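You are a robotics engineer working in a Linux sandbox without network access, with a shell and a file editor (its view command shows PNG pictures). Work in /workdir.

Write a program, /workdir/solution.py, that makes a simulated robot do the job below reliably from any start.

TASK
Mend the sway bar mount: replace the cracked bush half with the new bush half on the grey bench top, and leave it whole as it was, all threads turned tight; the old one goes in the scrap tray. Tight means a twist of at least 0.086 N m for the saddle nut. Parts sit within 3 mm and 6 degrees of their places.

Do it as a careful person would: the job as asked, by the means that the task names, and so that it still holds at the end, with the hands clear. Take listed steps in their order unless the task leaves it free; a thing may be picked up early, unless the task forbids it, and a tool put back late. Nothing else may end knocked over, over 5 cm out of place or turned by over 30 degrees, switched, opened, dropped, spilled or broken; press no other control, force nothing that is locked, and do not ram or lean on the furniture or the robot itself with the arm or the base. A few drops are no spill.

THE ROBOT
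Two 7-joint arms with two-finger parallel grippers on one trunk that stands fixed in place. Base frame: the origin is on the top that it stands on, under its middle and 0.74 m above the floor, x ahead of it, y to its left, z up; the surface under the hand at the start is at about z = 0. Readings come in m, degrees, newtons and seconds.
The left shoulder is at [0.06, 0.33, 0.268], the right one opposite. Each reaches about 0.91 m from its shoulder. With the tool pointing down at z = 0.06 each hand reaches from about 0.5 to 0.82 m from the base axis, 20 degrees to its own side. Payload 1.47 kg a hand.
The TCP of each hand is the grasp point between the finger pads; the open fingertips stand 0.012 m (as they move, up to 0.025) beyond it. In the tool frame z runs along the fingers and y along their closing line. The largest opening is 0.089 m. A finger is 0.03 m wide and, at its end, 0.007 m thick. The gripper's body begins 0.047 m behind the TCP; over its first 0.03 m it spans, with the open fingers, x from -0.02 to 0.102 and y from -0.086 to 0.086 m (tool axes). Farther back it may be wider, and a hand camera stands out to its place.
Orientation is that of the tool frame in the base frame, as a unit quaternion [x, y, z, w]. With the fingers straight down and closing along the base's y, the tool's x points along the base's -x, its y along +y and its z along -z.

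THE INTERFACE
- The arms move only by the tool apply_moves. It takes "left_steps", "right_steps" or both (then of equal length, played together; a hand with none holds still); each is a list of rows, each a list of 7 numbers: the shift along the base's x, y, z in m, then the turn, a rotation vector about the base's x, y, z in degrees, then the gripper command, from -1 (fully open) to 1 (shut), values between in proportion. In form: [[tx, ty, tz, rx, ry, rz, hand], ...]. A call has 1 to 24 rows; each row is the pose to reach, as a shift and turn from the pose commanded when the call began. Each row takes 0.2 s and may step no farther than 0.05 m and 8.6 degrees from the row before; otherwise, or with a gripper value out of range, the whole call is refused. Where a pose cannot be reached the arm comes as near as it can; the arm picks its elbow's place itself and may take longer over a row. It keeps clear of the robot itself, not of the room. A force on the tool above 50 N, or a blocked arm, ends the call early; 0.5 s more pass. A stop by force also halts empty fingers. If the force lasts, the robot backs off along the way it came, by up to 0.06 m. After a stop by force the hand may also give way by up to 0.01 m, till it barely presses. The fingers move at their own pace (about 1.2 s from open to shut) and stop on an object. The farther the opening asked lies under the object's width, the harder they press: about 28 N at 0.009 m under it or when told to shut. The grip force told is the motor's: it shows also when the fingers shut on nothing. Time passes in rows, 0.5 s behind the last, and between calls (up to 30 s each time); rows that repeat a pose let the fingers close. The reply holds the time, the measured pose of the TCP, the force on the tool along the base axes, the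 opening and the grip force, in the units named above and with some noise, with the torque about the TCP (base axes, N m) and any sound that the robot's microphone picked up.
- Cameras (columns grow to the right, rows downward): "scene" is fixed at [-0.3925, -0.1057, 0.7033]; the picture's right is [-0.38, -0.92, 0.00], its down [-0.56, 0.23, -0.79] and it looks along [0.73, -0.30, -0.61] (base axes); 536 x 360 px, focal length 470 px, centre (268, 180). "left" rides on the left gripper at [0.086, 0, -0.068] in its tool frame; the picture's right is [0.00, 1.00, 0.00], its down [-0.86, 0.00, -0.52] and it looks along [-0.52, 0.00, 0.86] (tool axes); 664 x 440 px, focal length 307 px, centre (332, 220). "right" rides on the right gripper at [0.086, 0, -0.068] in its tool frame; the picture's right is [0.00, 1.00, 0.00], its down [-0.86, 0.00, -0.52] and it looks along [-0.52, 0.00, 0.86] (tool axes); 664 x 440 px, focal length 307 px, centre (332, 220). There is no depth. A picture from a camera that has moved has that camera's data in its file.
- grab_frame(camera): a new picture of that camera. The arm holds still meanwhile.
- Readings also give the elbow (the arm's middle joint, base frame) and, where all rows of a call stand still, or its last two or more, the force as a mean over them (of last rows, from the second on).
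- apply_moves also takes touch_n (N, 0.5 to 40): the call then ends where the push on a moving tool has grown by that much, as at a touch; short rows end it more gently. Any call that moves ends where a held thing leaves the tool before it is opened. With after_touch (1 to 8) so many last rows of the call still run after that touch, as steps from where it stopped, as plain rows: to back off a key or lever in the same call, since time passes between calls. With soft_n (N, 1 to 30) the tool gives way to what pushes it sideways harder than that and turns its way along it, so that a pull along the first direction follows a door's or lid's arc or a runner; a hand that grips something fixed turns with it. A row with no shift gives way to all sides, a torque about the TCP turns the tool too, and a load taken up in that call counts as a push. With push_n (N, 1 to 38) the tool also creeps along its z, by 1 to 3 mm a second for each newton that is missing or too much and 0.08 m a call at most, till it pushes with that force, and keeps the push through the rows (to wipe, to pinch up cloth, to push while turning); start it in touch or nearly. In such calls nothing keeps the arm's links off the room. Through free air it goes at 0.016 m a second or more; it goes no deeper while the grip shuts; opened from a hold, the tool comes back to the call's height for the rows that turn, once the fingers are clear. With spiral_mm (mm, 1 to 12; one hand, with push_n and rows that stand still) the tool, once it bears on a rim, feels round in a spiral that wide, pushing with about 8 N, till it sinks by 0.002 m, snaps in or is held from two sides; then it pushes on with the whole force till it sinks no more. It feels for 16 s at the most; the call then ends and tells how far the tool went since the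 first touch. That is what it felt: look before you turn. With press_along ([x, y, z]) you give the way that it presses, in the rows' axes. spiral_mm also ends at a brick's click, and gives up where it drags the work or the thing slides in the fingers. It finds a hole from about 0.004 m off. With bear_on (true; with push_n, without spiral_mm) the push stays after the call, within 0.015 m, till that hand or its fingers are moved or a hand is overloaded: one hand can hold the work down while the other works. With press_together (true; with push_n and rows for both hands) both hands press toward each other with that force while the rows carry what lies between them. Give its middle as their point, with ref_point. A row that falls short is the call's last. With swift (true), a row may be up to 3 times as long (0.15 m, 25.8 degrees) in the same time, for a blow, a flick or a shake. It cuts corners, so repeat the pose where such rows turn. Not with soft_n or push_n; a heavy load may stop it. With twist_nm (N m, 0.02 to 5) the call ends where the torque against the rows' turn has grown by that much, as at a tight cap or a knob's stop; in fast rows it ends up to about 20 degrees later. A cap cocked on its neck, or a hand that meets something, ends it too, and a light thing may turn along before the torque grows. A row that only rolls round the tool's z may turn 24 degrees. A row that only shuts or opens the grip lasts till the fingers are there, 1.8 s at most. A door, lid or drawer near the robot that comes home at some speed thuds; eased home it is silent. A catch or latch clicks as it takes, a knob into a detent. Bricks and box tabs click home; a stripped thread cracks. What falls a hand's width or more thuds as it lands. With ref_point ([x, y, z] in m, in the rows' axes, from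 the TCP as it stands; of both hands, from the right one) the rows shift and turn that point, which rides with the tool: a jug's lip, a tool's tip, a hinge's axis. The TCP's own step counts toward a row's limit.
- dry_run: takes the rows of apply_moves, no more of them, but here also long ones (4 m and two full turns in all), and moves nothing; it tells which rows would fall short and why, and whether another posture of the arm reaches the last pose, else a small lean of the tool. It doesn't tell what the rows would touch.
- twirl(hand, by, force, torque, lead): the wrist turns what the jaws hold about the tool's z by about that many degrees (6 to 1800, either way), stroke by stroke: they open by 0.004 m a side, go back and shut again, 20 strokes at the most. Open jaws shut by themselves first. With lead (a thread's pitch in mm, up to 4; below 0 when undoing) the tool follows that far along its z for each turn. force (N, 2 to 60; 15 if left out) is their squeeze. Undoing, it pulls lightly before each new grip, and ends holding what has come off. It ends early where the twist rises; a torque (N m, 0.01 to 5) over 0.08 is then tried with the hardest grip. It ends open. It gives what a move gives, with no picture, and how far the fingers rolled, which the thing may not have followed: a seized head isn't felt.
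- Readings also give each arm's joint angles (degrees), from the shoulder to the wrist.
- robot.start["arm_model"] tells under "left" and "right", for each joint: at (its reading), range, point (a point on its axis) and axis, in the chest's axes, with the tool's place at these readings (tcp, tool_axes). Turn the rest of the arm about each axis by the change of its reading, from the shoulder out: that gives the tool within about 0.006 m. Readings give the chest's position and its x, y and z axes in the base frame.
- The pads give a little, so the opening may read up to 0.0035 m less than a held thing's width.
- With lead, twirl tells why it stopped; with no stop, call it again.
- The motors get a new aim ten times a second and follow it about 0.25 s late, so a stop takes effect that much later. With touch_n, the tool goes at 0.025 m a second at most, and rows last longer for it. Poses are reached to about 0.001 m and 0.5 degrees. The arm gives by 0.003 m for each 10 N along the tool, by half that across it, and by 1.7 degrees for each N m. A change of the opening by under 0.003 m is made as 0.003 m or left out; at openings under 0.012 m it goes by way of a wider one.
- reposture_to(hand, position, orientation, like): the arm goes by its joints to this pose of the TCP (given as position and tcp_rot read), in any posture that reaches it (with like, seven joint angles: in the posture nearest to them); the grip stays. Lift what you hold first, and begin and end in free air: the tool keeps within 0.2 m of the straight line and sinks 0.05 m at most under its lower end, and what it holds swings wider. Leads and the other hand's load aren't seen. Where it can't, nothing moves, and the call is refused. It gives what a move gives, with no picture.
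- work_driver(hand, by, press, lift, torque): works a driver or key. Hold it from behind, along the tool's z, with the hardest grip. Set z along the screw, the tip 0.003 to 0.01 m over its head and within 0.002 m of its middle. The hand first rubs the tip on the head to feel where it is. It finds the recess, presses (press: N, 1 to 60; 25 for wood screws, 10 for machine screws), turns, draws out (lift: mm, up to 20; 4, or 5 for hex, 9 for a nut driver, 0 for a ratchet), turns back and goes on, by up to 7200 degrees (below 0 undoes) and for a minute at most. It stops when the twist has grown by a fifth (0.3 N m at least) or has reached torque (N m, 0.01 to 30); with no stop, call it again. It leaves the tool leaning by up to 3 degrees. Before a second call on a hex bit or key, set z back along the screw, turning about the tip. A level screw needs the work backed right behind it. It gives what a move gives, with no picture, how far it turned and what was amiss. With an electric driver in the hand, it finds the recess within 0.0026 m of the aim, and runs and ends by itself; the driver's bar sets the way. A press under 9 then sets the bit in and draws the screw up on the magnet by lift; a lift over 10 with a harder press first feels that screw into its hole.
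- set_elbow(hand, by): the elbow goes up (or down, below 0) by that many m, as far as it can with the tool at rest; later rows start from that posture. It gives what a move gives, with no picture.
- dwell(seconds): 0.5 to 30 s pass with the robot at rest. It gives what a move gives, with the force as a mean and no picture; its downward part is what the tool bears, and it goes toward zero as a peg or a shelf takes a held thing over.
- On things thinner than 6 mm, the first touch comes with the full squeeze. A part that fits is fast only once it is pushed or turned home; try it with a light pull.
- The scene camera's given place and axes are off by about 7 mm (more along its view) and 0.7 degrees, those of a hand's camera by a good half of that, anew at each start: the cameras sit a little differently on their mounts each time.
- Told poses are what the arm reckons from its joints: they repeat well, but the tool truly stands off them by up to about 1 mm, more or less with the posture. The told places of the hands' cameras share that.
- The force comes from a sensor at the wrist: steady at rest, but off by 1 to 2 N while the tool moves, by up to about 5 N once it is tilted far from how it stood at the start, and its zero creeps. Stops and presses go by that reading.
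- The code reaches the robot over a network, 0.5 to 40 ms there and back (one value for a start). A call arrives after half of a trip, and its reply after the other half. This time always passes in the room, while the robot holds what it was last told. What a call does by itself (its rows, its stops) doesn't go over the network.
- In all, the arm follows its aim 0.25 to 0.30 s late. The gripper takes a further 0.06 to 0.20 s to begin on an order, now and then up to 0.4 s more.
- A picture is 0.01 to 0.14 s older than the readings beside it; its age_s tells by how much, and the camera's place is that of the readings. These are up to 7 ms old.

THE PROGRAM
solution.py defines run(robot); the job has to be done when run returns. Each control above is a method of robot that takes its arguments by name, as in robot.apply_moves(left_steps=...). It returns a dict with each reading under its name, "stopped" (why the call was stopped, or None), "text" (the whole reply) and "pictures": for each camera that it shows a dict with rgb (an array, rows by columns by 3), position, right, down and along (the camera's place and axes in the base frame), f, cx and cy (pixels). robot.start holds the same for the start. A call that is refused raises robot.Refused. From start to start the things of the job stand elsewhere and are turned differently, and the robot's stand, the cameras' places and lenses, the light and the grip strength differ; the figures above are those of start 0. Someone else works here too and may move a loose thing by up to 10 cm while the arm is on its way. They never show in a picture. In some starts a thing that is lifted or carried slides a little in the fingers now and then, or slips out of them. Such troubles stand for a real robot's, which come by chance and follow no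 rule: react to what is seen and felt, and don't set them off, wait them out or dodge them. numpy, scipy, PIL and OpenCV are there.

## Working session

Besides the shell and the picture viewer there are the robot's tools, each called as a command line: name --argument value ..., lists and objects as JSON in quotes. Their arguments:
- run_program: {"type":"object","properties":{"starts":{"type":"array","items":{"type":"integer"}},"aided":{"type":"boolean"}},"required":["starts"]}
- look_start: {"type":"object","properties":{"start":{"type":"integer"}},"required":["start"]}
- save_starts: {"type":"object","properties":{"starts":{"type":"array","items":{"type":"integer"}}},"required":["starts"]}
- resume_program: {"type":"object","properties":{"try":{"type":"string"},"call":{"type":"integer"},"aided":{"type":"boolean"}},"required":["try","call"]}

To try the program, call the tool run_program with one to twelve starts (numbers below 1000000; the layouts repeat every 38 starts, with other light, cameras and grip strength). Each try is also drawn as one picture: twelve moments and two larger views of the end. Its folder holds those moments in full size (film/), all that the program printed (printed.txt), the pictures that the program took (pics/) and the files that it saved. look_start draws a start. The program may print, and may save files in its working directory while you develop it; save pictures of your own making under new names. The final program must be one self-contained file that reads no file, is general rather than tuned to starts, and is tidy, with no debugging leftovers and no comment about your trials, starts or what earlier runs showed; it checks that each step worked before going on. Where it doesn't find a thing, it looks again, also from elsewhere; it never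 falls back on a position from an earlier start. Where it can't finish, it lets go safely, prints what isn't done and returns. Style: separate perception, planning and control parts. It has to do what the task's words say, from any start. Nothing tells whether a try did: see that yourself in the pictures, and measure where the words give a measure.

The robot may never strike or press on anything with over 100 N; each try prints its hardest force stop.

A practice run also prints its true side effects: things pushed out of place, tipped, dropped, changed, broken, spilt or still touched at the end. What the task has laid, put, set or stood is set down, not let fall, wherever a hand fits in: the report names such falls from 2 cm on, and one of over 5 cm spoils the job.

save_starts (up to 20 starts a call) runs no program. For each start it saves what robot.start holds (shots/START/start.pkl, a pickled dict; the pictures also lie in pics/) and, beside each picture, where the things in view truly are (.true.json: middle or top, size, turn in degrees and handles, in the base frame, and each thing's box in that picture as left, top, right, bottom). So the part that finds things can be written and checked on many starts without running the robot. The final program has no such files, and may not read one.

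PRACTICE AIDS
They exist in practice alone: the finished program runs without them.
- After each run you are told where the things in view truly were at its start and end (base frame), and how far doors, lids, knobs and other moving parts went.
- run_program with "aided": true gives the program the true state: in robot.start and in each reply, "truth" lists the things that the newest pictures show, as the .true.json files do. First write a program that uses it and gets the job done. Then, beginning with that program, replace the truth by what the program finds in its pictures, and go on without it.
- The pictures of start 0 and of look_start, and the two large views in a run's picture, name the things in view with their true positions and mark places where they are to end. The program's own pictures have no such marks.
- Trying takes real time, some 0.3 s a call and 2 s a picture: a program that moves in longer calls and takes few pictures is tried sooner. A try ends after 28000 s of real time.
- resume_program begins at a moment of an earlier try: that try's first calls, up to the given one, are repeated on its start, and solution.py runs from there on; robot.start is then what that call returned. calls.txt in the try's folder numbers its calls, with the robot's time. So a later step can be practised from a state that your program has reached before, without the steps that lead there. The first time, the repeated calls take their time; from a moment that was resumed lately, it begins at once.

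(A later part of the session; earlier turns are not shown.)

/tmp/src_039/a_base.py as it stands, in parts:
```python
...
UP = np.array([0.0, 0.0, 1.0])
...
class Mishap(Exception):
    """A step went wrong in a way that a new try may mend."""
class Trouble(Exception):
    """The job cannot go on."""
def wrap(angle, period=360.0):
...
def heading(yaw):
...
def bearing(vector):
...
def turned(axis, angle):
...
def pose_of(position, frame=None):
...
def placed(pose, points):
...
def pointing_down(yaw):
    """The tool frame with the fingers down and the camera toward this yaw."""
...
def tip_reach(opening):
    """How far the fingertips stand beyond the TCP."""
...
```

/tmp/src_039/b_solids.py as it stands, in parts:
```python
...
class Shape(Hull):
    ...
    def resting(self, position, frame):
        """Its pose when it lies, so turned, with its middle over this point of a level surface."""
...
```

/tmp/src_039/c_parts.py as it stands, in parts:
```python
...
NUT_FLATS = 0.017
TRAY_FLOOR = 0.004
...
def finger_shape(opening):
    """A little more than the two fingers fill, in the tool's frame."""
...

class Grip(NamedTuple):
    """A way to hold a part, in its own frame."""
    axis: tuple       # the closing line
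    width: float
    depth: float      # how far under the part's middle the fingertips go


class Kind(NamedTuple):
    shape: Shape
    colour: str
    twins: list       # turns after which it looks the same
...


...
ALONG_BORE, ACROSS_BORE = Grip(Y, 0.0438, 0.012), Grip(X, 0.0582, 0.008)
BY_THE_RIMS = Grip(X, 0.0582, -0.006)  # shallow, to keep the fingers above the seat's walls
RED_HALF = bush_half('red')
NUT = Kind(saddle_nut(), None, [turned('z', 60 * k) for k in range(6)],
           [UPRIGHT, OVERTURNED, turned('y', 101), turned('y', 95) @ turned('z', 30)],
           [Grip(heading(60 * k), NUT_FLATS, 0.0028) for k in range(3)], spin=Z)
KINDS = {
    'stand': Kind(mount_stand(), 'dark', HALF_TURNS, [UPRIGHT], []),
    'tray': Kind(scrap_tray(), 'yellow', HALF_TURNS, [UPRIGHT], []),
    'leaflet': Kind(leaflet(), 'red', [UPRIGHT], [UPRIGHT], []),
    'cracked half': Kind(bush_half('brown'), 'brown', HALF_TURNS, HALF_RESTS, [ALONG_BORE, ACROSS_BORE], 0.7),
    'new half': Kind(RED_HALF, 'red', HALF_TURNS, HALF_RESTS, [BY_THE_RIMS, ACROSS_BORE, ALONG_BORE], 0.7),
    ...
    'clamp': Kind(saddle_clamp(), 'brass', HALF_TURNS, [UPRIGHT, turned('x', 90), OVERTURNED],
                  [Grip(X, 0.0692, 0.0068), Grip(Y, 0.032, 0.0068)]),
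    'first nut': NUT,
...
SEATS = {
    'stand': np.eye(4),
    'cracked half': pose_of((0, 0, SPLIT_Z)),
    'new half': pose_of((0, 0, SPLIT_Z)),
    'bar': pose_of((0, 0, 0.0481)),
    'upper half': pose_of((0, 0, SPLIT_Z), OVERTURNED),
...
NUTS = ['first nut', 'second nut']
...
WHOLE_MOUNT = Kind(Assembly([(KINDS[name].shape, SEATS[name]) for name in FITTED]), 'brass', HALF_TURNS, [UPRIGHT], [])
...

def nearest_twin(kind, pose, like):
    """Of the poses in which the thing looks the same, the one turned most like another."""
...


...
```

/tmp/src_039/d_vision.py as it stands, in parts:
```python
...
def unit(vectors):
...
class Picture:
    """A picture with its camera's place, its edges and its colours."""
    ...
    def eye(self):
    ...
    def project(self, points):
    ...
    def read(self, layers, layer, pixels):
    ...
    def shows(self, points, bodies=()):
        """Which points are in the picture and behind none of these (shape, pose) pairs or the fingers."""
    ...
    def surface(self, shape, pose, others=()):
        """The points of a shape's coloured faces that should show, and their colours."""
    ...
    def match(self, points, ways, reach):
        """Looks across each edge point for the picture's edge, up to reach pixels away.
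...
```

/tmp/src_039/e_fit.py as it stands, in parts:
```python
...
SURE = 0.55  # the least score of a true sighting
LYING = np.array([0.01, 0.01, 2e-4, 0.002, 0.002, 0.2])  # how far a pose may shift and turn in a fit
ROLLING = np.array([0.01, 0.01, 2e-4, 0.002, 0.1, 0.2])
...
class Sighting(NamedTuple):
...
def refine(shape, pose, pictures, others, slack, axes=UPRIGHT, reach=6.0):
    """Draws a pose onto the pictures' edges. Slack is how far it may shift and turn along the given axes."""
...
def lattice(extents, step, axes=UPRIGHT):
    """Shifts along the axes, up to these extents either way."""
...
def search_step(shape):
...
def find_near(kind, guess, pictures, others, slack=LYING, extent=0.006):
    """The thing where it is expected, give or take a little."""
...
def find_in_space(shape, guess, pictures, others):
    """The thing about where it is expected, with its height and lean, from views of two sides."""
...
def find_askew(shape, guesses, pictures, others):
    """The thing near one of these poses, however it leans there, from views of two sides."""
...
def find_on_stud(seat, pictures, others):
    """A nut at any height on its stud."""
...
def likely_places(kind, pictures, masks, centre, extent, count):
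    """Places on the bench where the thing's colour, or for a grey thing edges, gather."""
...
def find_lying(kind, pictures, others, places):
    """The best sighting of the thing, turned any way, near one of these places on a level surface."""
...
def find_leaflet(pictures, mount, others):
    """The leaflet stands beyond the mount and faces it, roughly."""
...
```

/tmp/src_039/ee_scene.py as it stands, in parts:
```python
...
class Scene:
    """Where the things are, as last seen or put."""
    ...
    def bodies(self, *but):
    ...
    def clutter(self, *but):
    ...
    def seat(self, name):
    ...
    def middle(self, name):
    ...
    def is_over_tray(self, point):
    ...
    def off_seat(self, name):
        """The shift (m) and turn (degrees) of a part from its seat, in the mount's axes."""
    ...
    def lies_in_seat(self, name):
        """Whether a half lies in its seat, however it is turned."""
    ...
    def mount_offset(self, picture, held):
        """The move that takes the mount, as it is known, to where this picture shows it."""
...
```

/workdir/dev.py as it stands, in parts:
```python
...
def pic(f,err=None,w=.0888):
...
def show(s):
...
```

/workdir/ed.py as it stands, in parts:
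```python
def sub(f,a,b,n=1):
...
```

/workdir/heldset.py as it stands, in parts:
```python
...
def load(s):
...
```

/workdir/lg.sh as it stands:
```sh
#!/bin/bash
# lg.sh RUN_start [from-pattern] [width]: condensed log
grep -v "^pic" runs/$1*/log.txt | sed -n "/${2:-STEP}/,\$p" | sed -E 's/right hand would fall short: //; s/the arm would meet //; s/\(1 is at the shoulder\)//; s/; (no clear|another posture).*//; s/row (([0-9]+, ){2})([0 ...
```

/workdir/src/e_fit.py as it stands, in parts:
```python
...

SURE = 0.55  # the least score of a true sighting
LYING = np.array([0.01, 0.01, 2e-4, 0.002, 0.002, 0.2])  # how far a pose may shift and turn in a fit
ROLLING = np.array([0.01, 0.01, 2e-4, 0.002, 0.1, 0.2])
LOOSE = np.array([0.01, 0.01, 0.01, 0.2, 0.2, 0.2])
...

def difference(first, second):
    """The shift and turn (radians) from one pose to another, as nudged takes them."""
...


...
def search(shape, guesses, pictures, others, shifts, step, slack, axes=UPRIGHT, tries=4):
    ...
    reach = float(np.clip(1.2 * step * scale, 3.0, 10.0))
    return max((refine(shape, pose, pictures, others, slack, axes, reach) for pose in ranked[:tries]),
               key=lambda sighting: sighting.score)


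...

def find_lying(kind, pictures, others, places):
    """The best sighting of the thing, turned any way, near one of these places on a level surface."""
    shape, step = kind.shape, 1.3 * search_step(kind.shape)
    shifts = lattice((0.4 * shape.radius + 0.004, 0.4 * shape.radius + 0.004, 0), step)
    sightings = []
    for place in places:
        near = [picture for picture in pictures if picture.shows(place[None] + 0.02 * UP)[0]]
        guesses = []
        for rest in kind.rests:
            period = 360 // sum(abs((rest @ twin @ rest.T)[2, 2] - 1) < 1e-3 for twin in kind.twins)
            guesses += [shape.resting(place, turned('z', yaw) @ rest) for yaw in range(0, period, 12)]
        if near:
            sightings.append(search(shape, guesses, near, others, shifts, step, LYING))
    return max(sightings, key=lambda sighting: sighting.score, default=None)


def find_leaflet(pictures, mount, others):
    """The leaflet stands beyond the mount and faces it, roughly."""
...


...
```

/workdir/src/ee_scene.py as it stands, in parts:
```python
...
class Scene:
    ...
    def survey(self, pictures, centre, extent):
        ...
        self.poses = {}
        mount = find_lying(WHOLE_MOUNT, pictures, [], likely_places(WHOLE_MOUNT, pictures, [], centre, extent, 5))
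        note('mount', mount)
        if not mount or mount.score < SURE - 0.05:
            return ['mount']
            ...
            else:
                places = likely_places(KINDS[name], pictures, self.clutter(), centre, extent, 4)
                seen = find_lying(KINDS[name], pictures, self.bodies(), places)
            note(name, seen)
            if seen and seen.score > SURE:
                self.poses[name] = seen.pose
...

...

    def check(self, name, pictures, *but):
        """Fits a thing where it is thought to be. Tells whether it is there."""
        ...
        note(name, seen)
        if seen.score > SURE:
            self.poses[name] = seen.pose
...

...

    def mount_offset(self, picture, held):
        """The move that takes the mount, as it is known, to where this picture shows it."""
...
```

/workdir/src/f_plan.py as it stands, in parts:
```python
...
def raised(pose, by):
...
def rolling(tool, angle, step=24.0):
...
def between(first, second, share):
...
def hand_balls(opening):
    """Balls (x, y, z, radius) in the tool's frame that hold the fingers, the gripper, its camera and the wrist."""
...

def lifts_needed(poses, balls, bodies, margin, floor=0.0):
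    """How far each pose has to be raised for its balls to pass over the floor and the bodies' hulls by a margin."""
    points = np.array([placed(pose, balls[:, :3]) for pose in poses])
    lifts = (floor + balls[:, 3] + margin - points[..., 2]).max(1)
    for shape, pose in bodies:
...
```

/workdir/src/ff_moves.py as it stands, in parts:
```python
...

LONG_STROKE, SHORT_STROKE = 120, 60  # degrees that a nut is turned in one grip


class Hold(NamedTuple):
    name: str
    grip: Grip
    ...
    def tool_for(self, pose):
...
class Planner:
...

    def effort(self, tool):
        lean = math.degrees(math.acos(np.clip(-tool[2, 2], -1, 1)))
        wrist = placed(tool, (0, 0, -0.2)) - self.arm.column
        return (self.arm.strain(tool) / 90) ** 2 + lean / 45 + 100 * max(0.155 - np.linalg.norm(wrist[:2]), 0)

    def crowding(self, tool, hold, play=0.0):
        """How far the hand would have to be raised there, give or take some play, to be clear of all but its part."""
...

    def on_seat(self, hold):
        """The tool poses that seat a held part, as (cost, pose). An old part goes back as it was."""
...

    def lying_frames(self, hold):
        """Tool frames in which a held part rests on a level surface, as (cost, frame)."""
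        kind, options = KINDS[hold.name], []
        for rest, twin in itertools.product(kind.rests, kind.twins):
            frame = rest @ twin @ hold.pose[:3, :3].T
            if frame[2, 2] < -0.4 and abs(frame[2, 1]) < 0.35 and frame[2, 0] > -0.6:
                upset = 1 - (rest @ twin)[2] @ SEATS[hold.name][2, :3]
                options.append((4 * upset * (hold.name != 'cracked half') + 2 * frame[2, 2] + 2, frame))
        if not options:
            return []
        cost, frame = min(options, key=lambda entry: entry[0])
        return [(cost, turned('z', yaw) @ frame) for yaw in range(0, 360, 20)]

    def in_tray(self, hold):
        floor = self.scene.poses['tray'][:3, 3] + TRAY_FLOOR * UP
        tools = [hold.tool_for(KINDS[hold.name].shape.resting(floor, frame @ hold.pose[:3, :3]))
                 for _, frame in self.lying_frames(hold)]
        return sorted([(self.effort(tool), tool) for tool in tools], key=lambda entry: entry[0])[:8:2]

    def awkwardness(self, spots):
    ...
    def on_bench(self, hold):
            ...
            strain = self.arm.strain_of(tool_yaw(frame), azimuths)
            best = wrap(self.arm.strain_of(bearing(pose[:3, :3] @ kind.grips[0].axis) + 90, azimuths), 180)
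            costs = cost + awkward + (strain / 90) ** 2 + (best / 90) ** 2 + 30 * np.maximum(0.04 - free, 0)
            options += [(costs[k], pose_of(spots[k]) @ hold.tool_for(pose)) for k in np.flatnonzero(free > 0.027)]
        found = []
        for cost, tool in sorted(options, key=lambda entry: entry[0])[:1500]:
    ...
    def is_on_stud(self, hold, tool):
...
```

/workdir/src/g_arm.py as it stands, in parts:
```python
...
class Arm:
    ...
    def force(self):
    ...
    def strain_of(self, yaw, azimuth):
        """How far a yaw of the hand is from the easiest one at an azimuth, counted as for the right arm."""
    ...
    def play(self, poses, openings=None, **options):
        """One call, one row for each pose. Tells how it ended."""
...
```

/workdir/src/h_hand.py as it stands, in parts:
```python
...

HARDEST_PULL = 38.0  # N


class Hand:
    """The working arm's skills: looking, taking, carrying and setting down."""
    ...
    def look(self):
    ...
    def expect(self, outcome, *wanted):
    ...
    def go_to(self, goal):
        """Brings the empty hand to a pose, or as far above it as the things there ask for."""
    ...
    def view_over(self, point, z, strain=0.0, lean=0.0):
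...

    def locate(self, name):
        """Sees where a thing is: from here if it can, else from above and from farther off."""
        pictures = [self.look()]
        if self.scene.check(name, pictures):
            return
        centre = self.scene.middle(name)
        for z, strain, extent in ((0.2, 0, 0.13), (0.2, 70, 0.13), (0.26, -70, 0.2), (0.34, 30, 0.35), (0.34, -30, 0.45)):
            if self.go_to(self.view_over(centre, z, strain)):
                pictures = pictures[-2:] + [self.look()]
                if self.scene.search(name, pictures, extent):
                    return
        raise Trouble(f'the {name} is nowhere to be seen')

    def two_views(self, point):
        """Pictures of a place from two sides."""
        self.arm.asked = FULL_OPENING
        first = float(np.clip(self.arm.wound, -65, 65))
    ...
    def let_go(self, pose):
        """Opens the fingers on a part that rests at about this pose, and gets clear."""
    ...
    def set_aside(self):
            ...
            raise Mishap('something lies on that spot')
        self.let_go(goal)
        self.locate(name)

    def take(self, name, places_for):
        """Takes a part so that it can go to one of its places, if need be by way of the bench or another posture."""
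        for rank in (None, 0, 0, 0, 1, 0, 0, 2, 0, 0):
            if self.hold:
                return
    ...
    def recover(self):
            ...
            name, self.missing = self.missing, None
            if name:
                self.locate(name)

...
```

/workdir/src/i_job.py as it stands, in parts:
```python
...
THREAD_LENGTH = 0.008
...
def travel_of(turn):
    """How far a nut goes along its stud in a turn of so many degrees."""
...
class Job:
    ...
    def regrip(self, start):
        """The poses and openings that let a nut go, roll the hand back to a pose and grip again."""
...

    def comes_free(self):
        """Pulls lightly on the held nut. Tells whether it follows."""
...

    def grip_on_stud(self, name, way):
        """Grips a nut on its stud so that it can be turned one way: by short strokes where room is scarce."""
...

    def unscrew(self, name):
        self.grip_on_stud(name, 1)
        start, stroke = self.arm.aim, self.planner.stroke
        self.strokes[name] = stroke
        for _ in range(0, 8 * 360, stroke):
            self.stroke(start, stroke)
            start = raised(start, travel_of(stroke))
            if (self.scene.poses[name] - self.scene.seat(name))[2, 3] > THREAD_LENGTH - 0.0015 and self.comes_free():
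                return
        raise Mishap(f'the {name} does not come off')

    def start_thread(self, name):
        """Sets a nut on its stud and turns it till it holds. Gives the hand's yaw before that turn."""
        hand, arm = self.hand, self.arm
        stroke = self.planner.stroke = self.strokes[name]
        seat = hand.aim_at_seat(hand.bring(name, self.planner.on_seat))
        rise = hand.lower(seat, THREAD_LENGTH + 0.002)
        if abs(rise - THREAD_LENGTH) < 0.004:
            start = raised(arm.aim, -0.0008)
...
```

```bash
cd /workdir && ./lg.sh 040_start1 "DROP" 150 | head -50; echo ======; ./lg.sh 040_start2 "DROP" 150 | head -20; echo =====; ./lg.sh 040_start4 "DROP" 150 | head -40
```

```text
DROP first nut [0.265, -0.3616, 0.0518]
TRUTH [([0.238, -0.348, 0.007], -112.0, 0), ([0.259, -0.301, 0.061], -45.0, 0)]
MISHAP the first nut was dropped
first nut [ 0.2593 -0.3549  0.0456] y-17.6 t1.4 e0.50 c0.50 n122 s0.50
found first nut [ 0.2385 -0.3473 -0.    ] y10.1 t0.0 e0.75 c0.75 n237 s0.75
first nut [ 0.2386 -0.3479 -0.    ] y5.1 t0.0 e0.72 c0.72 n126 s0.72
grip first nut 0.0173 28.1 [-0.3, -0.4, 0.6] -77.1738 [0.1, -0.7, -0.0]
held first nut [ 0.3152 -0.3778  0.0099] y40.0 t1.1 e0.73 c0.73 n87 s0.73 0.0173 [-1.4, -0.5, -0.0, -2.2, 1.3, -3.2]
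down touch [0.2368, -0.1541, 0.4115] [-0.3, -0.5, 1.2]
first nut [ 0.3138 -0.3785 -0.    ] y40.0 t0.0 e0.72 c0.72 n125 s0.72
STEP take the second nut off 186.2 4
second nut [ 0.2593 -0.3006  0.0532] y-43.8 t0.1 e0.77 c0.77 n125 s0.77
grip second nut 0.0173 27.9 [0.5, -0.1, 0.6] -22.1157 [-0.255, -0.4535, -0.0333]
pull 0.7 0.37
DROP second nut [0.3611, -0.3603, 0.0208]
TRUTH [([0.313, -0.378, 0.007], -80.0, 0), ([0.308, -0.336, 0.007], -98.0, 180)]
MISHAP the second nut was dropped
second nut [ 0.3559 -0.3658  0.0146] y-35.1 t0.4 e0.00 c0.00 n107 s0.00
found second nut [ 0.3081 -0.3353  0.0125] y-164.5 t180.0 e0.83 c0.83 n205 s0.83
no: [0.3091, -0.3387, 0.0304] 168 row 5, 6, 7 (row 5: joint 6, 7 at its end ; short by 0.009 m and 27.0 degrees
posture plain plain [-29.6, -29.4, -0.4, 119.3, 0.0, 90.2, 0.3]
second nut [ 0.3078 -0.3361  0.0125] y-45.0 t180.0 e0.93 c0.93 n77 s0.93
MISHAP the fingers met something on their way to the second nut
second nut [ 0.3076 -0.3364  0.0125] y-46.8 t180.0 e0.91 c0.91 n77 s0.91
grip second nut 0.0208 28.1 [0.2, -0.7, 0.9] 105.8568 [0.4, -0.6, 2.8]
MISHAP the fingers did not close on the second nut as they should
second nut [ 0.3075 -0.3369  0.0125] y-47.5 t180.0 e0.92 c0.92 n77 s0.92
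MISHAP the fingers met something on their way to the second nut
second nut [ 0.3071 -0.3365  0.0125] y-47.6 t180.0 e0.92 c0.92 n77 s0.92
MISHAP the fingers met something on their way to the second nut
posture elbow right elbow right [75.6, -30.0, -71.6, 94.8, 151.3, -94.8, -85.9]
posture plain plain [-29.6, -29.6, -0.3, 119.5, -0.2, 89.9, 0.2]
posture elbow right elbow right [75.6, -29.8, -71.9, 94.7, 151.8, -94.8, -86.3]
posture elbow left elbow left [-134.2, -26.7, 73.9, 94.2, -154.3, -93.7, 89.3]
posture elbow right elbow right [75.8, -30.0, -71.9, 94.8, 151.5, -94.8, -86.2]
======
DROP second nut [0.3012, -0.3728, 0.0493]
TRUTH [([0.27, -0.419, 0.007], -140.0, 0), ([0.201, -0.422, 0.009], 17.0, 100)]
MISHAP the second nut was dropped
second nut [ 0.3064 -0.377   0.043 ] y8.9 t1.0 e0.20 c0.20 n132 s0.20
found second nut [ 0.2036 -0.4278  0.0107] y-66.8 t101.0 e0.78 c0.78 n124 s0.78
posture plain plain [-29.6, -29.5, -0.2, 119.5, -0.3, 89.9, 0.3]
posture elbow right elbow right [75.5, -29.6, -72.0, 94.6, 151.7, -94.8, -86.7]
posture elbow left elbow left [-134.3, -27.0, 73.8, 94.0, -154.3, -93.7, 89.3]
posture elbow right elbow right [75.5, -29.7, -72.1, 94.5, 151.9, -94.6, -86.4]
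=====
DROP first nut [0.1714, -0.1992, 0.0928]
TRUTH [([0.165, -0.208, 0.068], -51.0, 0), ([0.259, -0.301, 0.061], -45.0, 0)]
MISHAP the first nut was dropped
first nut [ 0.1672 -0.2058  0.0866] y80.7 t0.6 e0.30 c0.30 n135 s0.30
found first nut [ 0.1648 -0.2082  0.0597] y-47.7 t0.1 e0.75 c0.75 n251 s0.75
first nut [ 0.1652 -0.2078  0.0598] y-49.7 t0.1 e0.78 c0.78 n125 s0.78
grip first nut 0.0173 27.6 [0.32, -0.33, 0.43] -69.0093 [-0.3073, -0.3887, -0.0907]
pull 0.9 -8.39
pull 0.5 -9.78
pull 0.2 -8.58
pull -0.4 -10.28
pull 0.0 -9.95
pull 0.0 -8.91
pull 0.4 -8.92
pull 0.1 -8.73
pull 1.3 -8.13
pull 0.9 -8.16
pull 0.3 -9.92
pull 0.5 -8.93
pull 1.7 -7.68
pull 0.5 -8.82
pull 0.2 -8.47
!! lost stopped in row 12 (right hand): the held thing left the tool; the commanded pose is now the measured one []
MISHAP the fingers lost the flats of the first nut
first nut [ 0.1651 -0.2077  0.0603] y-50.0 t0.1 e0.76 c0.76 n129 s0.76
first nut [ 0.1652 -0.2078  0.0601] y-49.3 t0.1 e0.77 c0.77 n125 s0.77
grip first nut 0.0167 27.8 [-1.4, -0.4, 1.9] -68.5455 [-0.3401, -0.2356, -0.448]
pull 0.1 -1.83
held first nut [ 0.2092 -0.1487  0.0123] y60.1 t0.6 e0.68 c0.68 n73 s0.68 0.0173 [-1.8, -0.1, 0.0, -0.9, 1.0, 1.2]
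down touch [0.4, 0.4, -1.0] [0.7, 0.0, 0.6]
first nut [ 0.2117 -0.1467 -0.    ] y62.6 t0.0 e0.75 c0.75 n126 s0.75
STEP take the second nut off 301.1 4
second nut [ 0.2583 -0.3015  0.0531] y-43.8 t0.1 e0.73 c0.73 n118 s0.73
grip second nut 0.0173 28.1 [0.8, 0.4, 0.7] -21.9992 [-0.1781, -0.3531, -0.2549]
pull 0.5 -6.3
pull 0.7 0.26
DROP second nut [0.328, -0.2815, 0.0277]
TRUTH [([0.212, -0.146, 0.007], -61.0, 0), ([0.364, -0.245, 0.009], -116.0, 100)]
MISHAP the second nut was dropped
second nut [ 0.3271 -0.2776  0.0214] y44.1 t0.1 e0.07 c0.07 n121 s0.07
```

```bash
cd /workdir && ./lg.sh 040_start5 "DROP" 150 | head -60
```

```text
DROP clamp [0.2261, -0.3648, 0.103]
TRUTH [([0.249, -0.358, 0.026], -112.0, 156)]
MISHAP the clamp was dropped
clamp [ 0.2323 -0.365   0.0861] y-121.0 t0.2 e0.27 c0.55 n279 s0.37
found clamp [ 0.2489 -0.3573  0.0339] y-110.0 t180.0 e0.44 c0.93 n495 s0.60
clamp [ 0.2497 -0.3586  0.0339] y66.0 t180.0 e0.32 c0.94 n171 s0.53
found clamp [ 0.2503 -0.3503  0.0339] y-107.6 t180.0 e0.39 c0.93 n415 s0.57
clamp [ 0.2504 -0.357   0.0339] y66.7 t180.0 e0.37 c0.94 n168 s0.56
clamp [ 0.2497 -0.3586  0.0339] y65.8 t180.0 e0.33 c0.94 n171 s0.53
found clamp [ 0.4461 -0.4415  0.004 ] y-8.2 t0.0 e0.37 c0.99 n122 s0.58
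clamp [ 0.4421 -0.443   0.004 ] y-7.3 t0.0 e0.11 c0.91 n177 s0.38
found clamp [ 0.2432 -0.3538  0.0339] y-91.8 t180.0 e0.45 c0.87 n485 s0.59
MISHAP the clamp is never where it was
clamp [ 0.2503 -0.3565  0.0339] y-99.6 t180.0 e0.14 c0.83 n156 s0.37
found clamp [ 0.2706 -0.2947  0.    ] y70.6 t0.0 e0.43 c0.82 n481 s0.56
clamp [ 0.2635 -0.3008  0.    ] y-106.3 t0.0 e0.13 c0.36 n260 s0.21
found clamp [ 0.2464 -0.3609  0.0339] y-107.2 t180.0 e0.44 c0.83 n648 s0.57
clamp [ 0.2483 -0.3598  0.0339] y-108.0 t180.0 e0.28 c0.93 n178 s0.50
found clamp [ 0.2483 -0.3577  0.0339] y-107.1 t180.0 e0.42 c0.95 n420 s0.60
clamp [ 0.2494 -0.3588  0.0339] y-113.1 t180.0 e0.37 c0.94 n172 s0.56
MISHAP the clamp is never where it was
clamp [ 0.2498 -0.3592  0.0339] y-114.2 t180.0 e0.31 c0.94 n171 s0.52
found clamp [ 0.2501 -0.3505  0.0339] y-107.4 t180.0 e0.38 c0.92 n413 s0.56
clamp [ 0.2502 -0.3569  0.0338] y-113.1 t180.0 e0.36 c0.94 n167 s0.55
clamp [ 0.2498 -0.3579  0.0339] y-114.1 t180.0 e0.33 c0.94 n170 s0.53
found clamp [ 0.2482 -0.3564  0.0339] y-107.7 t180.0 e0.39 c0.94 n416 s0.57
clamp [ 0.2491 -0.3602  0.0338] y-113.3 t180.0 e0.36 c0.93 n174 s0.55
grip clamp 0.032 27.6 [0.18, -0.48, -0.12] -44.2864 [-0.1679, -0.3098, -0.187]
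DROP clamp [0.3139, -0.4198, 0.0393]
TRUTH [([0.344, -0.4, 0.016], -88.0, 90)]
MISHAP the clamp was dropped
clamp [ 0.3193 -0.4131  0.0562] y-74.5 t179.7 e0.14 c0.20 n320 s0.16
found clamp [ 0.4484 -0.4422  0.004 ] y171.4 t0.0 e0.33 c1.00 n286 s0.56
clamp [ 0.4425 -0.4431  0.004 ] y173.6 t0.0 e0.17 c0.90 n207 s0.41
```

```bash
cd /workdir && cat > dropset.py <<'E'
exec(open('/workdir/dev.py').read())
def note(*items):
    if VERB: print('   ',*[show(i) if isinstance(i,Sighting) else i for i in items])
VERB=False
def load_drop(f):
    d=pickle.load(open(f,'rb'))
    sc=Scene([np.zeros(3),np.array([.06,-.33,0]),np.array([.06,.33,0])]); sc.poses=dict(d['poses']); sc.seats=d['seats']
    pics=[]
    for s,tool in d['pics']:
        p=Picture(s,d['err']); p.tool=tool; p.blockers=[(finger_shape(.0888),tool)]; pics.append(p)
    return d,sc,pics
E
cat > /tmp/t.py <<'E'
exec(open('/workdir/dropset.py').read())
ims=[]
for f in sorted(glob.glob('runs/040_start5/drop*.pkl')):
    d,sc,pics=load_drop(f); print(f,d['truth'])
    ims+= [p.rgb for p in pics]
from PIL import Image
Image.fromarray(np.vstack([np.hstack(ims[:3]),np.hstack(ims[3:6])])).resize((1500,662)).save('/tmp/a.png')
E
python3 /tmp/t.py
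```

```text
runs/040_start5/drop1.pkl [([0.249, -0.358, 0.026], -112.0, 156)]
runs/040_start5/drop2.pkl [([0.344, -0.4, 0.016], -88.0, 90)]
```

View /tmp/a.png

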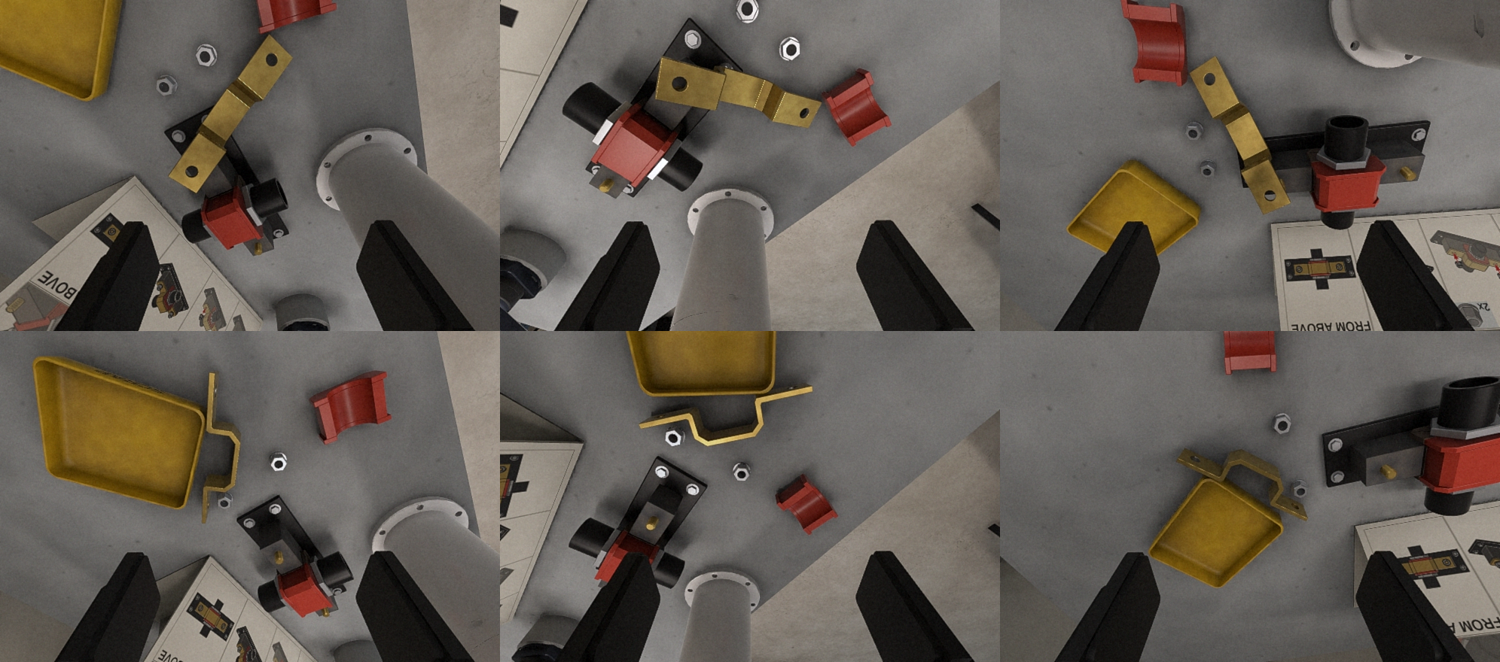

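```bash
cd /workdir && cat > /tmp/t.py <<'E'
import glob,re,collections,numpy as np
D=collections.defaultdict(list)
for f in glob.glob('runs/03[5-9]_start*/log.txt'):
    for l in open(f):
        g=re.match(r'([a-z ]+) \[.*\] y\S+ t\S+ e(\S+) c(\S+) n(\d+) s(\S+)',l)
        if g and float(g[5])>.55: D[g[1]].append((float(g[2]),float(g[3])))
for k,v in sorted(D.items()):
    v=np.array(v); print('%-22s n%3d e'%(k,len(v)),np.percentile(v[:,0],[0,5,50,100]).round(2),'c',np.percentile(v[:,1],[0,5,50]).round(2))
E
python3 /tmp/t.py
cat > /tmp/t2.py <<'E'
exec(open('/workdir/dev.py').read())
import re
for d in sorted(glob.glob('runs/03[5-9]_start*'))+sorted(glob.glob('runs/040_start*')):
    if not glob.glob(d+'/state3.pkl'): continue
    st=pickle.load(open(d+'/state3.pkl','rb')); P=st['poses']; out={'tray':[],'clamp':[]}
    for f in sorted(glob.glob(d+'/pics/*_right.png'))[1:9]:
        p=pic(f,st['err'])
        logs=np.log(cv2.GaussianBlur(p.rgb.astype(np.float32),(0,0),1.0)+6); light=logs.mean(2)
        warm,yel=logs[...,0]-logs[...,1],logs[...,1]-logs[...,2]
        plain=(light>np.percentile(light,40))&(np.abs(warm)<.35)&(np.abs(yel)<.35); yel=yel-np.median(yel[plain])
        for n in out:
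            pts,_=p.surface(KINDS[n].shape,P[n],[(KINDS[m].shape,P[m]) for m in P if m!=n])
            out[n]+=list(p.read(yel[None],0,p.project(pts)))
    print(d[5:],*[n+str(np.percentile(v,[10,25,50,75,90]).round(2)) for n,v in out.items() if v])
E
python3 /tmp/t2.py
```

```text
bar                    n 53 e [0.66 0.76 0.82 0.88] c [0.94 0.95 1.  ]
clamp                  n 48 e [0.74 0.83 0.88 0.92] c [0.96 0.98 1.  ]
cracked half           n 36 e [0.78 0.8  0.86 0.89] c [0.74 0.82 0.99]
first nut              n 65 e [0.65 0.67 0.76 0.83] c [0.65 0.67 0.76]
found bar              n  4 e [0.7  0.71 0.79 0.84] c [0.93 0.94 1.  ]
found first nut        n  4 e [0.69 0.69 0.73 0.78] c [0.69 0.69 0.73]
found second nut       n  1 e [0.75 0.75 0.75 0.75] c [0.75 0.75 0.75]
found upper half       n  2 e [0.8  0.8  0.8  0.81] c [0.98 0.98 0.98]
held bar               n 28 e [0.73 0.73 0.81 0.87] c [0.87 0.95 1.  ]
held clamp             n 24 e [0.81 0.82 0.84 0.87] c [0.92 0.92 0.97]
held cracked half      n 13 e [0.75 0.77 0.84 0.88] c [0.94 0.96 0.99]
held first nut         n 27 e [0.61 0.63 0.73 0.79] c [0.61 0.63 0.73]
held new half          n 40 e [0.74 0.76 0.82 0.9 ] c [0.87 0.9  0.96]
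held second nut        n 24 e [0.62 0.63 0.73 0.81] c [0.62 0.63 0.73]
held upper half        n 27 e [0.66 0.77 0.83 0.88] c [0.51 0.53 0.98]
leaflet                n 18 e [0.57 0.64 0.8  0.87] c [0.59 0.61 0.76]
measured bar           n 13 e [0.77 0.8  0.83 0.9 ] c [0.95 0.96 0.97]
measured clamp         n  9 e [0.82 0.84 0.89 0.9 ] c [0.98 0.98 0.99]
measured new half      n 11 e [0.81 0.82 0.86 0.9 ] c [0.95 0.96 0.98]
measured upper half    n  9 e [0.73 0.76 0.83 0.86] c [0.91 0.93 0.98]
mount                  n 17 e [0.47 0.49 0.7  0.83] c [0.66 0.67 0.86]
new half               n 58 e [0.53 0.59 0.84 0.91] c [0.71 0.8  0.96]
second nut             n 57 e [0.65 0.71 0.77 0.87] c [0.65 0.71 0.77]
stand                  n 85 e [0.59 0.61 0.71 0.85] c [0.82 0.85 0.97]
tray                   n 40 e [0.47 0.55 0.71 0.83] c [0.59 0.68 0.84]
upper half             n 41 e [0.74 0.79 0.84 0.88] c [0.98 0.98 0.99]
view                   n224 e [0.74 0.76 0.8  0.84] c [0.75 0.83 0.96]
035_start0 tray[0.6  0.77 0.93 1.14 1.44] clamp[0.42 0.53 0.6  0.65 0.69]
035_start10 tray[0.57 0.74 0.84 1.04 1.42] clamp[0.43 0.51 0.57 0.6  0.64]
035_start12 tray[0.55 0.77 0.98 1.22 1.57] clamp[0.11 0.45 0.59 0.61 0.65]
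035_start15 tray[0.19 0.65 0.77 0.95 1.28] clamp[0.39 0.49 0.56 0.61 0.66]
035_start27 tray[0.35 0.77 1.02 1.26 1.41] clamp[0.42 0.52 0.6  0.64 0.71]
035_start3 tray[0.73 0.83 0.96 1.17 1.68] clamp[0.4  0.49 0.57 0.61 0.68]
037_start12 tray[0.54 0.77 0.97 1.22 1.57] clamp[0.12 0.45 0.59 0.62 0.67]
037_start15 tray[0.24 0.65 0.77 0.96 1.31] clamp[0.4  0.49 0.56 0.62 0.68]
037_start20 tray[0.68 0.83 1.04 1.22 1.49] clamp[0.44 0.52 0.59 0.62 0.65]
037_start29 tray[0.61 0.69 0.79 1.04 1.19] clamp[0.42 0.49 0.56 0.6  0.65]
038_start12 tray[0.51 0.85 1.05 1.22 1.55] clamp[0.5  0.54 0.58 0.64 0.69]
039_start12 tray[0.53 0.77 0.98 1.22 1.57] clamp[0.12 0.46 0.59 0.62 0.65]
039_start13 tray[0.59 0.66 0.74 0.99 1.36] clamp[0.29 0.46 0.55 0.6  0.65]
039_start20 tray[0.68 0.82 1.03 1.23 1.49] clamp[0.43 0.52 0.59 0.62 0.64]
039_start27 tray[0.29 0.77 1.02 1.26 1.4 ] clamp[0.41 0.52 0.6  0.63 0.69]
039_start35 tray[0.7  0.82 1.07 1.24 1.4 ] clamp[0.42 0.53 0.59 0.62 0.69]
039_start36 tray[0.62 0.67 0.77 1.04 1.44] clamp[0.39 0.49 0.56 0.6  0.65]
040_start1 tray[0.58 0.78 0.93 1.14 1.52] clamp[0.38 0.48 0.56 0.6  0.66]
040_start2 tray[0.66 0.78 0.86 1.03 1.42] clamp[0.36 0.49 0.56 0.61 0.66]
040_start4 tray[0.68 0.78 0.91 1.05 1.56] clamp[0.39 0.49 0.57 0.61 0.66]
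040_start5 tray[0.65 0.78 0.91 1.07 1.39] clamp[0.37 0.48 0.56 0.61 0.66]
```

```bash
cd /workdir && cat > /tmp/e.py <<'E'
import sys; sys.path.insert(0,'/workdir')
from ed import *
# ---- grips
between('c_parts.py','class Grip(','class Kind(','''class Grip(NamedTuple):
    """A way to hold a part, in its own frame."""
    axis: tuple              # the closing line
    width: float
    depth: float             # how far beyond the grip's centre the fingertips go
    tilts: tuple = (0, 180)  # how far from upright the part may lie
    rise: float = 0.0        # how far the grip's centre is over the part's middle


''')
sub('c_parts.py','BY_THE_RIMS = Grip(X, 0.0582, -0.006)  #','BY_THE_RIMS = Grip(X, 0.0582, -0.006, (0, 8))  #')
sub('c_parts.py','''           [Grip(heading(60 * k), NUT_FLATS, 0.0028) for k in range(3)], spin=Z)''',
'''           [Grip(heading(60 * k), NUT_FLATS, 0.0028, (0, 45)) for k in range(3)]
           + [Grip(heading(30 * k), 0.021, 0.006, (45, 180), -0.005) for k in range(6)], spin=Z)''')
sub('c_parts.py','''[Grip(X, 0.0692, 0.0068), Grip(Y, 0.032, 0.0068)]),''','''[Grip(X, 0.0692, 0.0068, (0, 45)), Grip(Y, 0.032, 0.0068), Grip(X, 0.0692, 0.0068, (45, 135), 0.008)]),''')
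sub('c_parts.py','''def nearest_twin(''','''def tilt_of(pose):
    return math.degrees(math.acos(np.clip(pose[2, 2], -1, 1)))


def nearest_twin(''')
between('ff_moves.py','    def effort(','    def crowding(','''    def effort(self, tool):
        wrist = placed(tool, (0, 0, -0.2)) - self.arm.column
        closeness = max(0.155 - np.linalg.norm(wrist[:2]), 0)
        return (self.arm.strain(tool) / 90) ** 2 + (180 - tilt_of(tool)) / 45 + 100 * closeness

''')
between('ff_moves.py','    def crowding(','    def on_seat(','''    def crowding(self, tool, hold, play=0.0, bare=False):
        """How far the hand would have to be raised there, give or take some play, to be clear of all but its part."""
        pieces = [] if bare else [(piece, pose) for shape, pose in self.scene.bodies(hold.name) for piece in shape.pieces]
        balls = np.vstack([hand_balls(width) for width in (hold.gape, hold.grip.width, hold.grip.width * hold.squash)])
        tools = [pose_of(play * heading(yaw)) @ tool for yaw in range(0, 360, 90 if play else 360)]
        return lifts_needed(tools, balls, pieces, 0.0005).max()

    def grasps(self, name):
        """The clear ways to grip a part where it is, as (cost, tool pose, hold)."""
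        kind, pose, found = KINDS[name], self.scene.poses[name], []
        seated = self.scene.lies_in_seat(name)
        squash = 1.0 if seated else kind.squash
        for rank, grip in enumerate(kind.grips):
            closing, centre = pose[:3, :3] @ grip.axis, placed(pose, kind.shape.middle + grip.rise * Z)
            if abs(closing[2]) > (0.25 if grip.rise else 0.72) or not grip.tilts[0] <= tilt_of(pose) <= grip.tilts[1]:
                continue
            down = unit(closing * closing[2] - UP)
            for side, lean in itertools.product((closing, -closing), (0,) if grip is BY_THE_RIMS else GRASP_LEANS):
                frame = np.column_stack([np.cross(side, down), side, down]) @ turned('y', lean)
                for aside in (0,) if grip is BY_THE_RIMS or self.scene.is_on_stud(name) else (0, -0.004, 0.004, -0.009, 0.009):
                    tool = pose_of(centre + frame @ (aside, 0, grip.depth - tip_reach(grip.width)), frame)
                    lift = max(0, self.crowding(tool, Hold(name, grip, None, squash)))
                    if lift < max(0.001, 0.7 * grip.depth):
                        tool = raised(tool, lift)
                        cost = self.effort(tool) + 100 * (lift + abs(aside)) + rank * (kind is not NUT) + seated * abs(lean) / 6
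                        found.append((cost, tool, Hold(name, grip, np.linalg.inv(tool) @ pose, squash)))
                        break
        return sorted(found, key=lambda entry: entry[0])

''')
sub('ff_moves.py','''degrees that a nut is turned in one grip
''','''degrees that a nut is turned in one grip
GRASP_LEANS = (0, -30, 30, -50)  # degrees about the closing line; the camera rises as the lean goes below zero
LAYING_LEANS = (-55, 30)
TOPPLE = 22  # degrees through which a part is sure to fall the rest of the way
''')
between('ff_moves.py','    def lying_frames(','    def in_tray(','''    def lying_frames(self, hold):
        """Tool frames in which a held part is let go on a level surface, as (cost, frame).

        An upset part is turned toward its right side as far as the hand can lean.
        """
        kind, options = KINDS[hold.name], []
        for rest, twin in itertools.product(kind.rests, kind.twins):
            frame = rest @ twin @ hold.pose[:3, :3].T
            lean = math.degrees(math.atan2(-frame[2, 0], -frame[2, 2]))
            short = np.clip(lean, *LAYING_LEANS) - lean
            if abs(frame[2, 1]) < 0.35 and abs(short) < TOPPLE:
                upset = (1 - (rest @ twin)[2] @ SEATS[hold.name][2, :3]) * (hold.name != 'cracked half')
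                options.append((6 * upset + 2 * frame[2, 2] + 2 + abs(frame[2, 1]), frame @ turned('y', short)))
        if not options:
            return []
        cost, frame = min(options, key=lambda entry: entry[0])
        return [(cost, turned('z', yaw) @ frame) for yaw in range(0, 360, 20)]

''')
sub('ff_moves.py','''            best = wrap(self.arm.strain_of(bearing(pose[:3, :3] @ kind.grips[0].axis) + 90, azimuths), 180)
            costs = cost + awkward + (strain / 90) ** 2 + (best / 90) ** 2 + 30 * np.maximum(0.04 - free, 0)
            options += [(costs[k], pose_of(spots[k]) @ hold.tool_for(pose)) for k in np.flatnonzero(free > 0.027)]
''','''            upset = pose[2, :3] @ SEATS[hold.name][2, :3] < 0.7
            closing = pose[:3, :3] @ (hold.grip if upset else kind.grips[0]).axis
            best = wrap(self.arm.strain_of(bearing(closing) + 90, azimuths), 180)
            costs = cost + awkward + (strain / 90) ** 2 + (best / 90) ** 2 + 30 * np.maximum((0.1 if upset else 0.04) - free, 0)
            tool = hold.tool_for(pose)
            tool = raised(tool, max(self.crowding(tool, hold, bare=True) - 0.0005, 0))
            options += [(costs[k], pose_of(spots[k]) @ tool) for k in np.flatnonzero(free > 0.027)]
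''')
sub('f_plan.py','def lifts_needed(poses, balls, bodies, margin, floor=0.0):','def lifts_needed(poses, balls, bodies, margin):')
sub('f_plan.py','to pass over the floor and the bodies','to pass over the bench and the bodies')
sub('f_plan.py','(floor + balls[:, 3] + margin - points[..., 2]).max(1)','(balls[:, 3] + margin - points[..., 2]).max(1)')
# ---- search
between('e_fit.py','def find_lying(','def find_leaflet(','''def find_lying(kind, pictures, others, places):
    """Sightings of the thing, turned any way, near each of these places on a level surface."""
    shape, step = kind.shape, 1.3 * search_step(kind.shape)
    shifts = lattice((0.4 * shape.radius + 0.004, 0.4 * shape.radius + 0.004, 0), step)
    sightings = []
    for place in places:
        near = [picture for picture in pictures if picture.shows(place[None] + 0.02 * UP)[0]]
        guesses = []
        for rest in kind.rests:
            period = 360 // sum(abs((rest @ twin @ rest.T)[2, 2] - 1) < 1e-3 for twin in kind.twins)
            guesses += [shape.resting(place, turned('z', yaw) @ rest) for yaw in range(0, period, 12)]
        if near:
            sightings.append(search(shape, guesses, near, others, shifts, step, LYING))
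    return sightings


''')
sub('e_fit.py','''def difference(first''','''def best_of(sightings):
    return max(sightings, key=lambda sighting: sighting.score, default=NOTHING)


def difference(first''')
sub('e_fit.py','''

def best_of(''','''

NOTHING = Sighting(np.eye(4), 0.0, 0.0, 0, np.zeros((6, 6)))


def best_of(''')
sub('e_fit.py','''    return max((refine(shape, pose, pictures, others, slack, axes, reach) for pose in ranked[:tries]),
               key=lambda sighting: sighting.score)''','''    return best_of(refine(shape, pose, pictures, others, slack, axes, reach) for pose in ranked[:tries])''')
sub('ee_scene.py','''        mount = find_lying(WHOLE_MOUNT, pictures, [], likely_places(WHOLE_MOUNT, pictures, [], centre, extent, 5))''',
'''        places = likely_places(WHOLE_MOUNT, pictures, [], centre, extent, 5)
        mount = best_of(find_lying(WHOLE_MOUNT, pictures, [], places))''')
sub('ee_scene.py','if not mount or mount.score','if mount.score')
sub('ee_scene.py','seen = find_lying(KINDS[name], pictures, self.bodies(), places)','seen = best_of(find_lying(KINDS[name], pictures, self.bodies(), places))')
sub('ee_scene.py','if seen and seen.score > SURE:','if seen.score > SURE:')
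between('ee_scene.py','    def check(','    def mount_offset(','''    def accept(self, name, seen, edges=0.58):
        """Takes a sighting for true if enough of its edges show."""
        good = bool(seen.score > SURE and (seen.edges > edges or name == 'tray'))
        if good:
            self.poses[name] = nearest_twin(KINDS[name], seen.pose, self.poses[name])
        return good

    def check(self, name, pictures):
        """Fits a thing where it is thought to be. Tells whether it is there."""
        others = self.bodies(name)
        if self.is_on_stud(name):
            seen = find_on_stud(self.seat(name), pictures, others)
        else:
            seen = find_near(KINDS[name], self.poses[name], pictures, others, ROLLING if name == 'bar' else LYING)
        note(name, seen)
        return self.accept(name, seen)

    def measure(self, name, pictures):
        """Fits a thing at its seat without taking its height and lean for granted. Tells whether it is there."""
        shape, others = KINDS[name].shape, self.bodies(name)
        seen = find_in_space(shape, self.poses[name], pictures, others)
        if seen.edges < CLEAR:
            seen = best_of([seen, find_askew(shape, [self.poses[name]], pictures, others)])
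        found = self.accept(name, seen)
        note('measured', name, seen, 1000 * self.off_seat(name)[0], self.off_seat(name)[1])
        return found

    def search(self, name, pictures, extent):
        """Looks for a thing that is not where it was thought to be. Tells whether it is found."""
        kind, others, last = KINDS[name], self.bodies(name), self.poses[name]
        masks = self.clutter(name) if name == 'clamp' else self.clutter(name, 'tray')
        places = likely_places(kind, pictures, masks, self.middle(name), extent, 6)
        if name != 'tray':
            places = [place + TRAY_FLOOR * UP * self.is_over_tray(place) for place in places]
        found = find_lying(kind, pictures, others, places)
        if name in NUTS:
            found.append(find_on_stud(self.seat(name), pictures, others))
        elif name in SEATS:
            found.append(find_near(kind, self.seat(name), pictures, others, ROLLING))
        if best_of(found).edges < CLEAR and name != 'tray' and len(pictures) > 2:
            guesses = [seen.pose for seen in sorted(found, key=lambda seen: -seen.score)[:3]] + [self.seat(name), last]
            found += [find_askew(kind.shape, [guess], pictures, others) for guess in guesses]
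        note('found ' + name, best_of(found))
        return self.accept(name, best_of(found), 0.58 if len(pictures) > 2 else CLEAR)

''')
sub('e_fit.py','''SURE = 0.55  # the least score of a true sighting
''','''SURE = 0.55  # the least score of a true sighting
CLEAR = 0.7  # the share of a thing's edges that show when there is no doubt about its pose
''')
# ---- hand
between('h_hand.py','    def locate(','    def two_views(','''    def locate(self, name):
        """Sees where a thing is: from here if it can, else from above and from farther off."""
        picture = self.look()
        if not self.scene.check(name, [picture]):
            self.search(name, [picture])

    def search(self, name, pictures=()):
        centre = self.scene.middle(name)
        for z, strain, extent in SEARCH_VIEWS:
            if self.go_to(self.view_over(centre, z, strain)):
                pictures = [*pictures[-2:], self.look()]
                if len(pictures) > 1 and self.scene.search(name, pictures, extent):
                    return
        raise Trouble(f'the {name} is nowhere to be seen')

''')
sub('h_hand.py','''HARDEST_PULL = 38.0  # N
''','''HARDEST_PULL = 38.0  # N
SEARCH_VIEWS = [  # the hand's height and strain, and how far around to look
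    (0.2, 0, 0.13), (0.2, 70, 0.13), (0.2, -70, 0.16), (0.27, 0, 0.22), (0.34, 50, 0.35), (0.34, -50, 0.45)]
''')
sub('h_hand.py','''            if name:
                self.locate(name)''','''            if name:
                self.search(name)''')
sub('h_hand.py','''        self.let_go(goal)
        self.locate(name)

    def take''','''        self.let_go(goal)
        if max(goal[2, :3] @ (rest @ twin)[2] for rest in KINDS[name].rests for twin in KINDS[name].twins) > 0.999:
            self.locate(name)
        else:
            self.search(name)

    def take''')
# ---- nut comes off under a light pull
between('i_job.py','    def comes_free(','    def grip_on_stud(','''    def comes_free(self, angle=0):
        """Pulls lightly on the held nut, turning it by an angle. Tells whether it follows."""
        before, pulled = self.arm.force[2], raised(self.arm.aim, 0.003)
        poses = [pulled] + rolling(pulled, angle)
        self.hand.expect(self.arm.play(poses + [raised(poses[-1], travel_of(angle))] * 3))
        note('pull', before, self.arm.force[2])
        if abs(self.arm.force[2] - before) < 4.0:
            return True
        self.work_nut([raised(self.arm.aim, -0.003)])
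        return False

''')
between('i_job.py','    def unscrew(','    def start_thread(','''    def unscrew(self, name):
        """Turns a nut up its stud, and off it under a light pull, so that it does not catch again."""
        self.grip_on_stud(name, 1)
        start, stroke = self.arm.aim, self.planner.stroke
        self.strokes[name] = stroke
        left = THREAD_LENGTH - (self.scene.poses[name] - self.scene.seat(name))[2, 3]
        for _ in range(0, 8 * 360, stroke):
            if left > 0.002:
                self.stroke(start, stroke)
            else:
                self.work_nut(*self.regrip(start))
                if self.comes_free(stroke):
                    return
            start = raised(start, travel_of(stroke) * (left > 0))
            left -= travel_of(stroke)
        raise Mishap(f'the {name} does not come off')

''')
E
python3 /tmp/e.py && ./build.sh devnote.py devdrop.py && cat > /tmp/t.py <<'E'
exec(open('/workdir/dropset.py').read())
for f in sorted(glob.glob(sys.argv[1])):
    d,sc,pics=load_drop(f); t=time.time(); n=d['name']
    ok=sc.search(n,pics[:2],.13); k=2
    if not ok: ok=sc.search(n,pics,.16); k=3
    m=sc.middle(n); tr=min(d['truth'],key=lambda t:np.linalg.norm(np.array(t[0])-m)) if d['truth'] else None
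    print(f[5:],n,ok,k,m.round(3),round(tilt_of(sc.poses[n])),'truth',tr,'%.0fs'%(time.time()-t))
E
cp /tmp/t.py droptest.py; python3 droptest.py 'runs/040*/drop*.pkl'; python3 - <<'E'
exec(open('/workdir/dev.py').read())
print(pointing_down(0)@turned('y',30))
E
```

```text
2155 lines
040_start1/drop1.pkl first nut True 2 [ 0.239 -0.347  0.006] 0 truth ([0.238, -0.348, 0.007], -112.0, 0) 3s
040_start1/drop2.pkl second nut True 2 [ 0.308 -0.335  0.006] 180 truth ([0.308, -0.336, 0.007], -98.0, 180) 3s
040_start2/drop1.pkl second nut True 3 [ 0.201 -0.422  0.007] 101 truth ([0.201, -0.422, 0.009], 17.0, 100) 17s
040_start4/drop1.pkl first nut True 2 [ 0.165 -0.208  0.067] 0 truth ([0.165, -0.208, 0.068], -51.0, 0) 2s
040_start4/drop2.pkl second nut True 3 [ 0.364 -0.245  0.007] 100 truth ([0.364, -0.245, 0.009], -116.0, 100) 16s
040_start5/drop1.pkl clamp True 3 [ 0.249 -0.358  0.025] 157 truth ([0.249, -0.358, 0.026], -112.0, 156) 31s
040_start5/drop2.pkl clamp True 3 [ 0.344 -0.4    0.016] 90 truth ([0.344, -0.4, 0.016], -88.0, 90) 3s
[[ 0.8660254  0.         0.5      ]
 [ 0.        -1.         0.       ]
 [ 0.5        0.        -0.8660254]]
```

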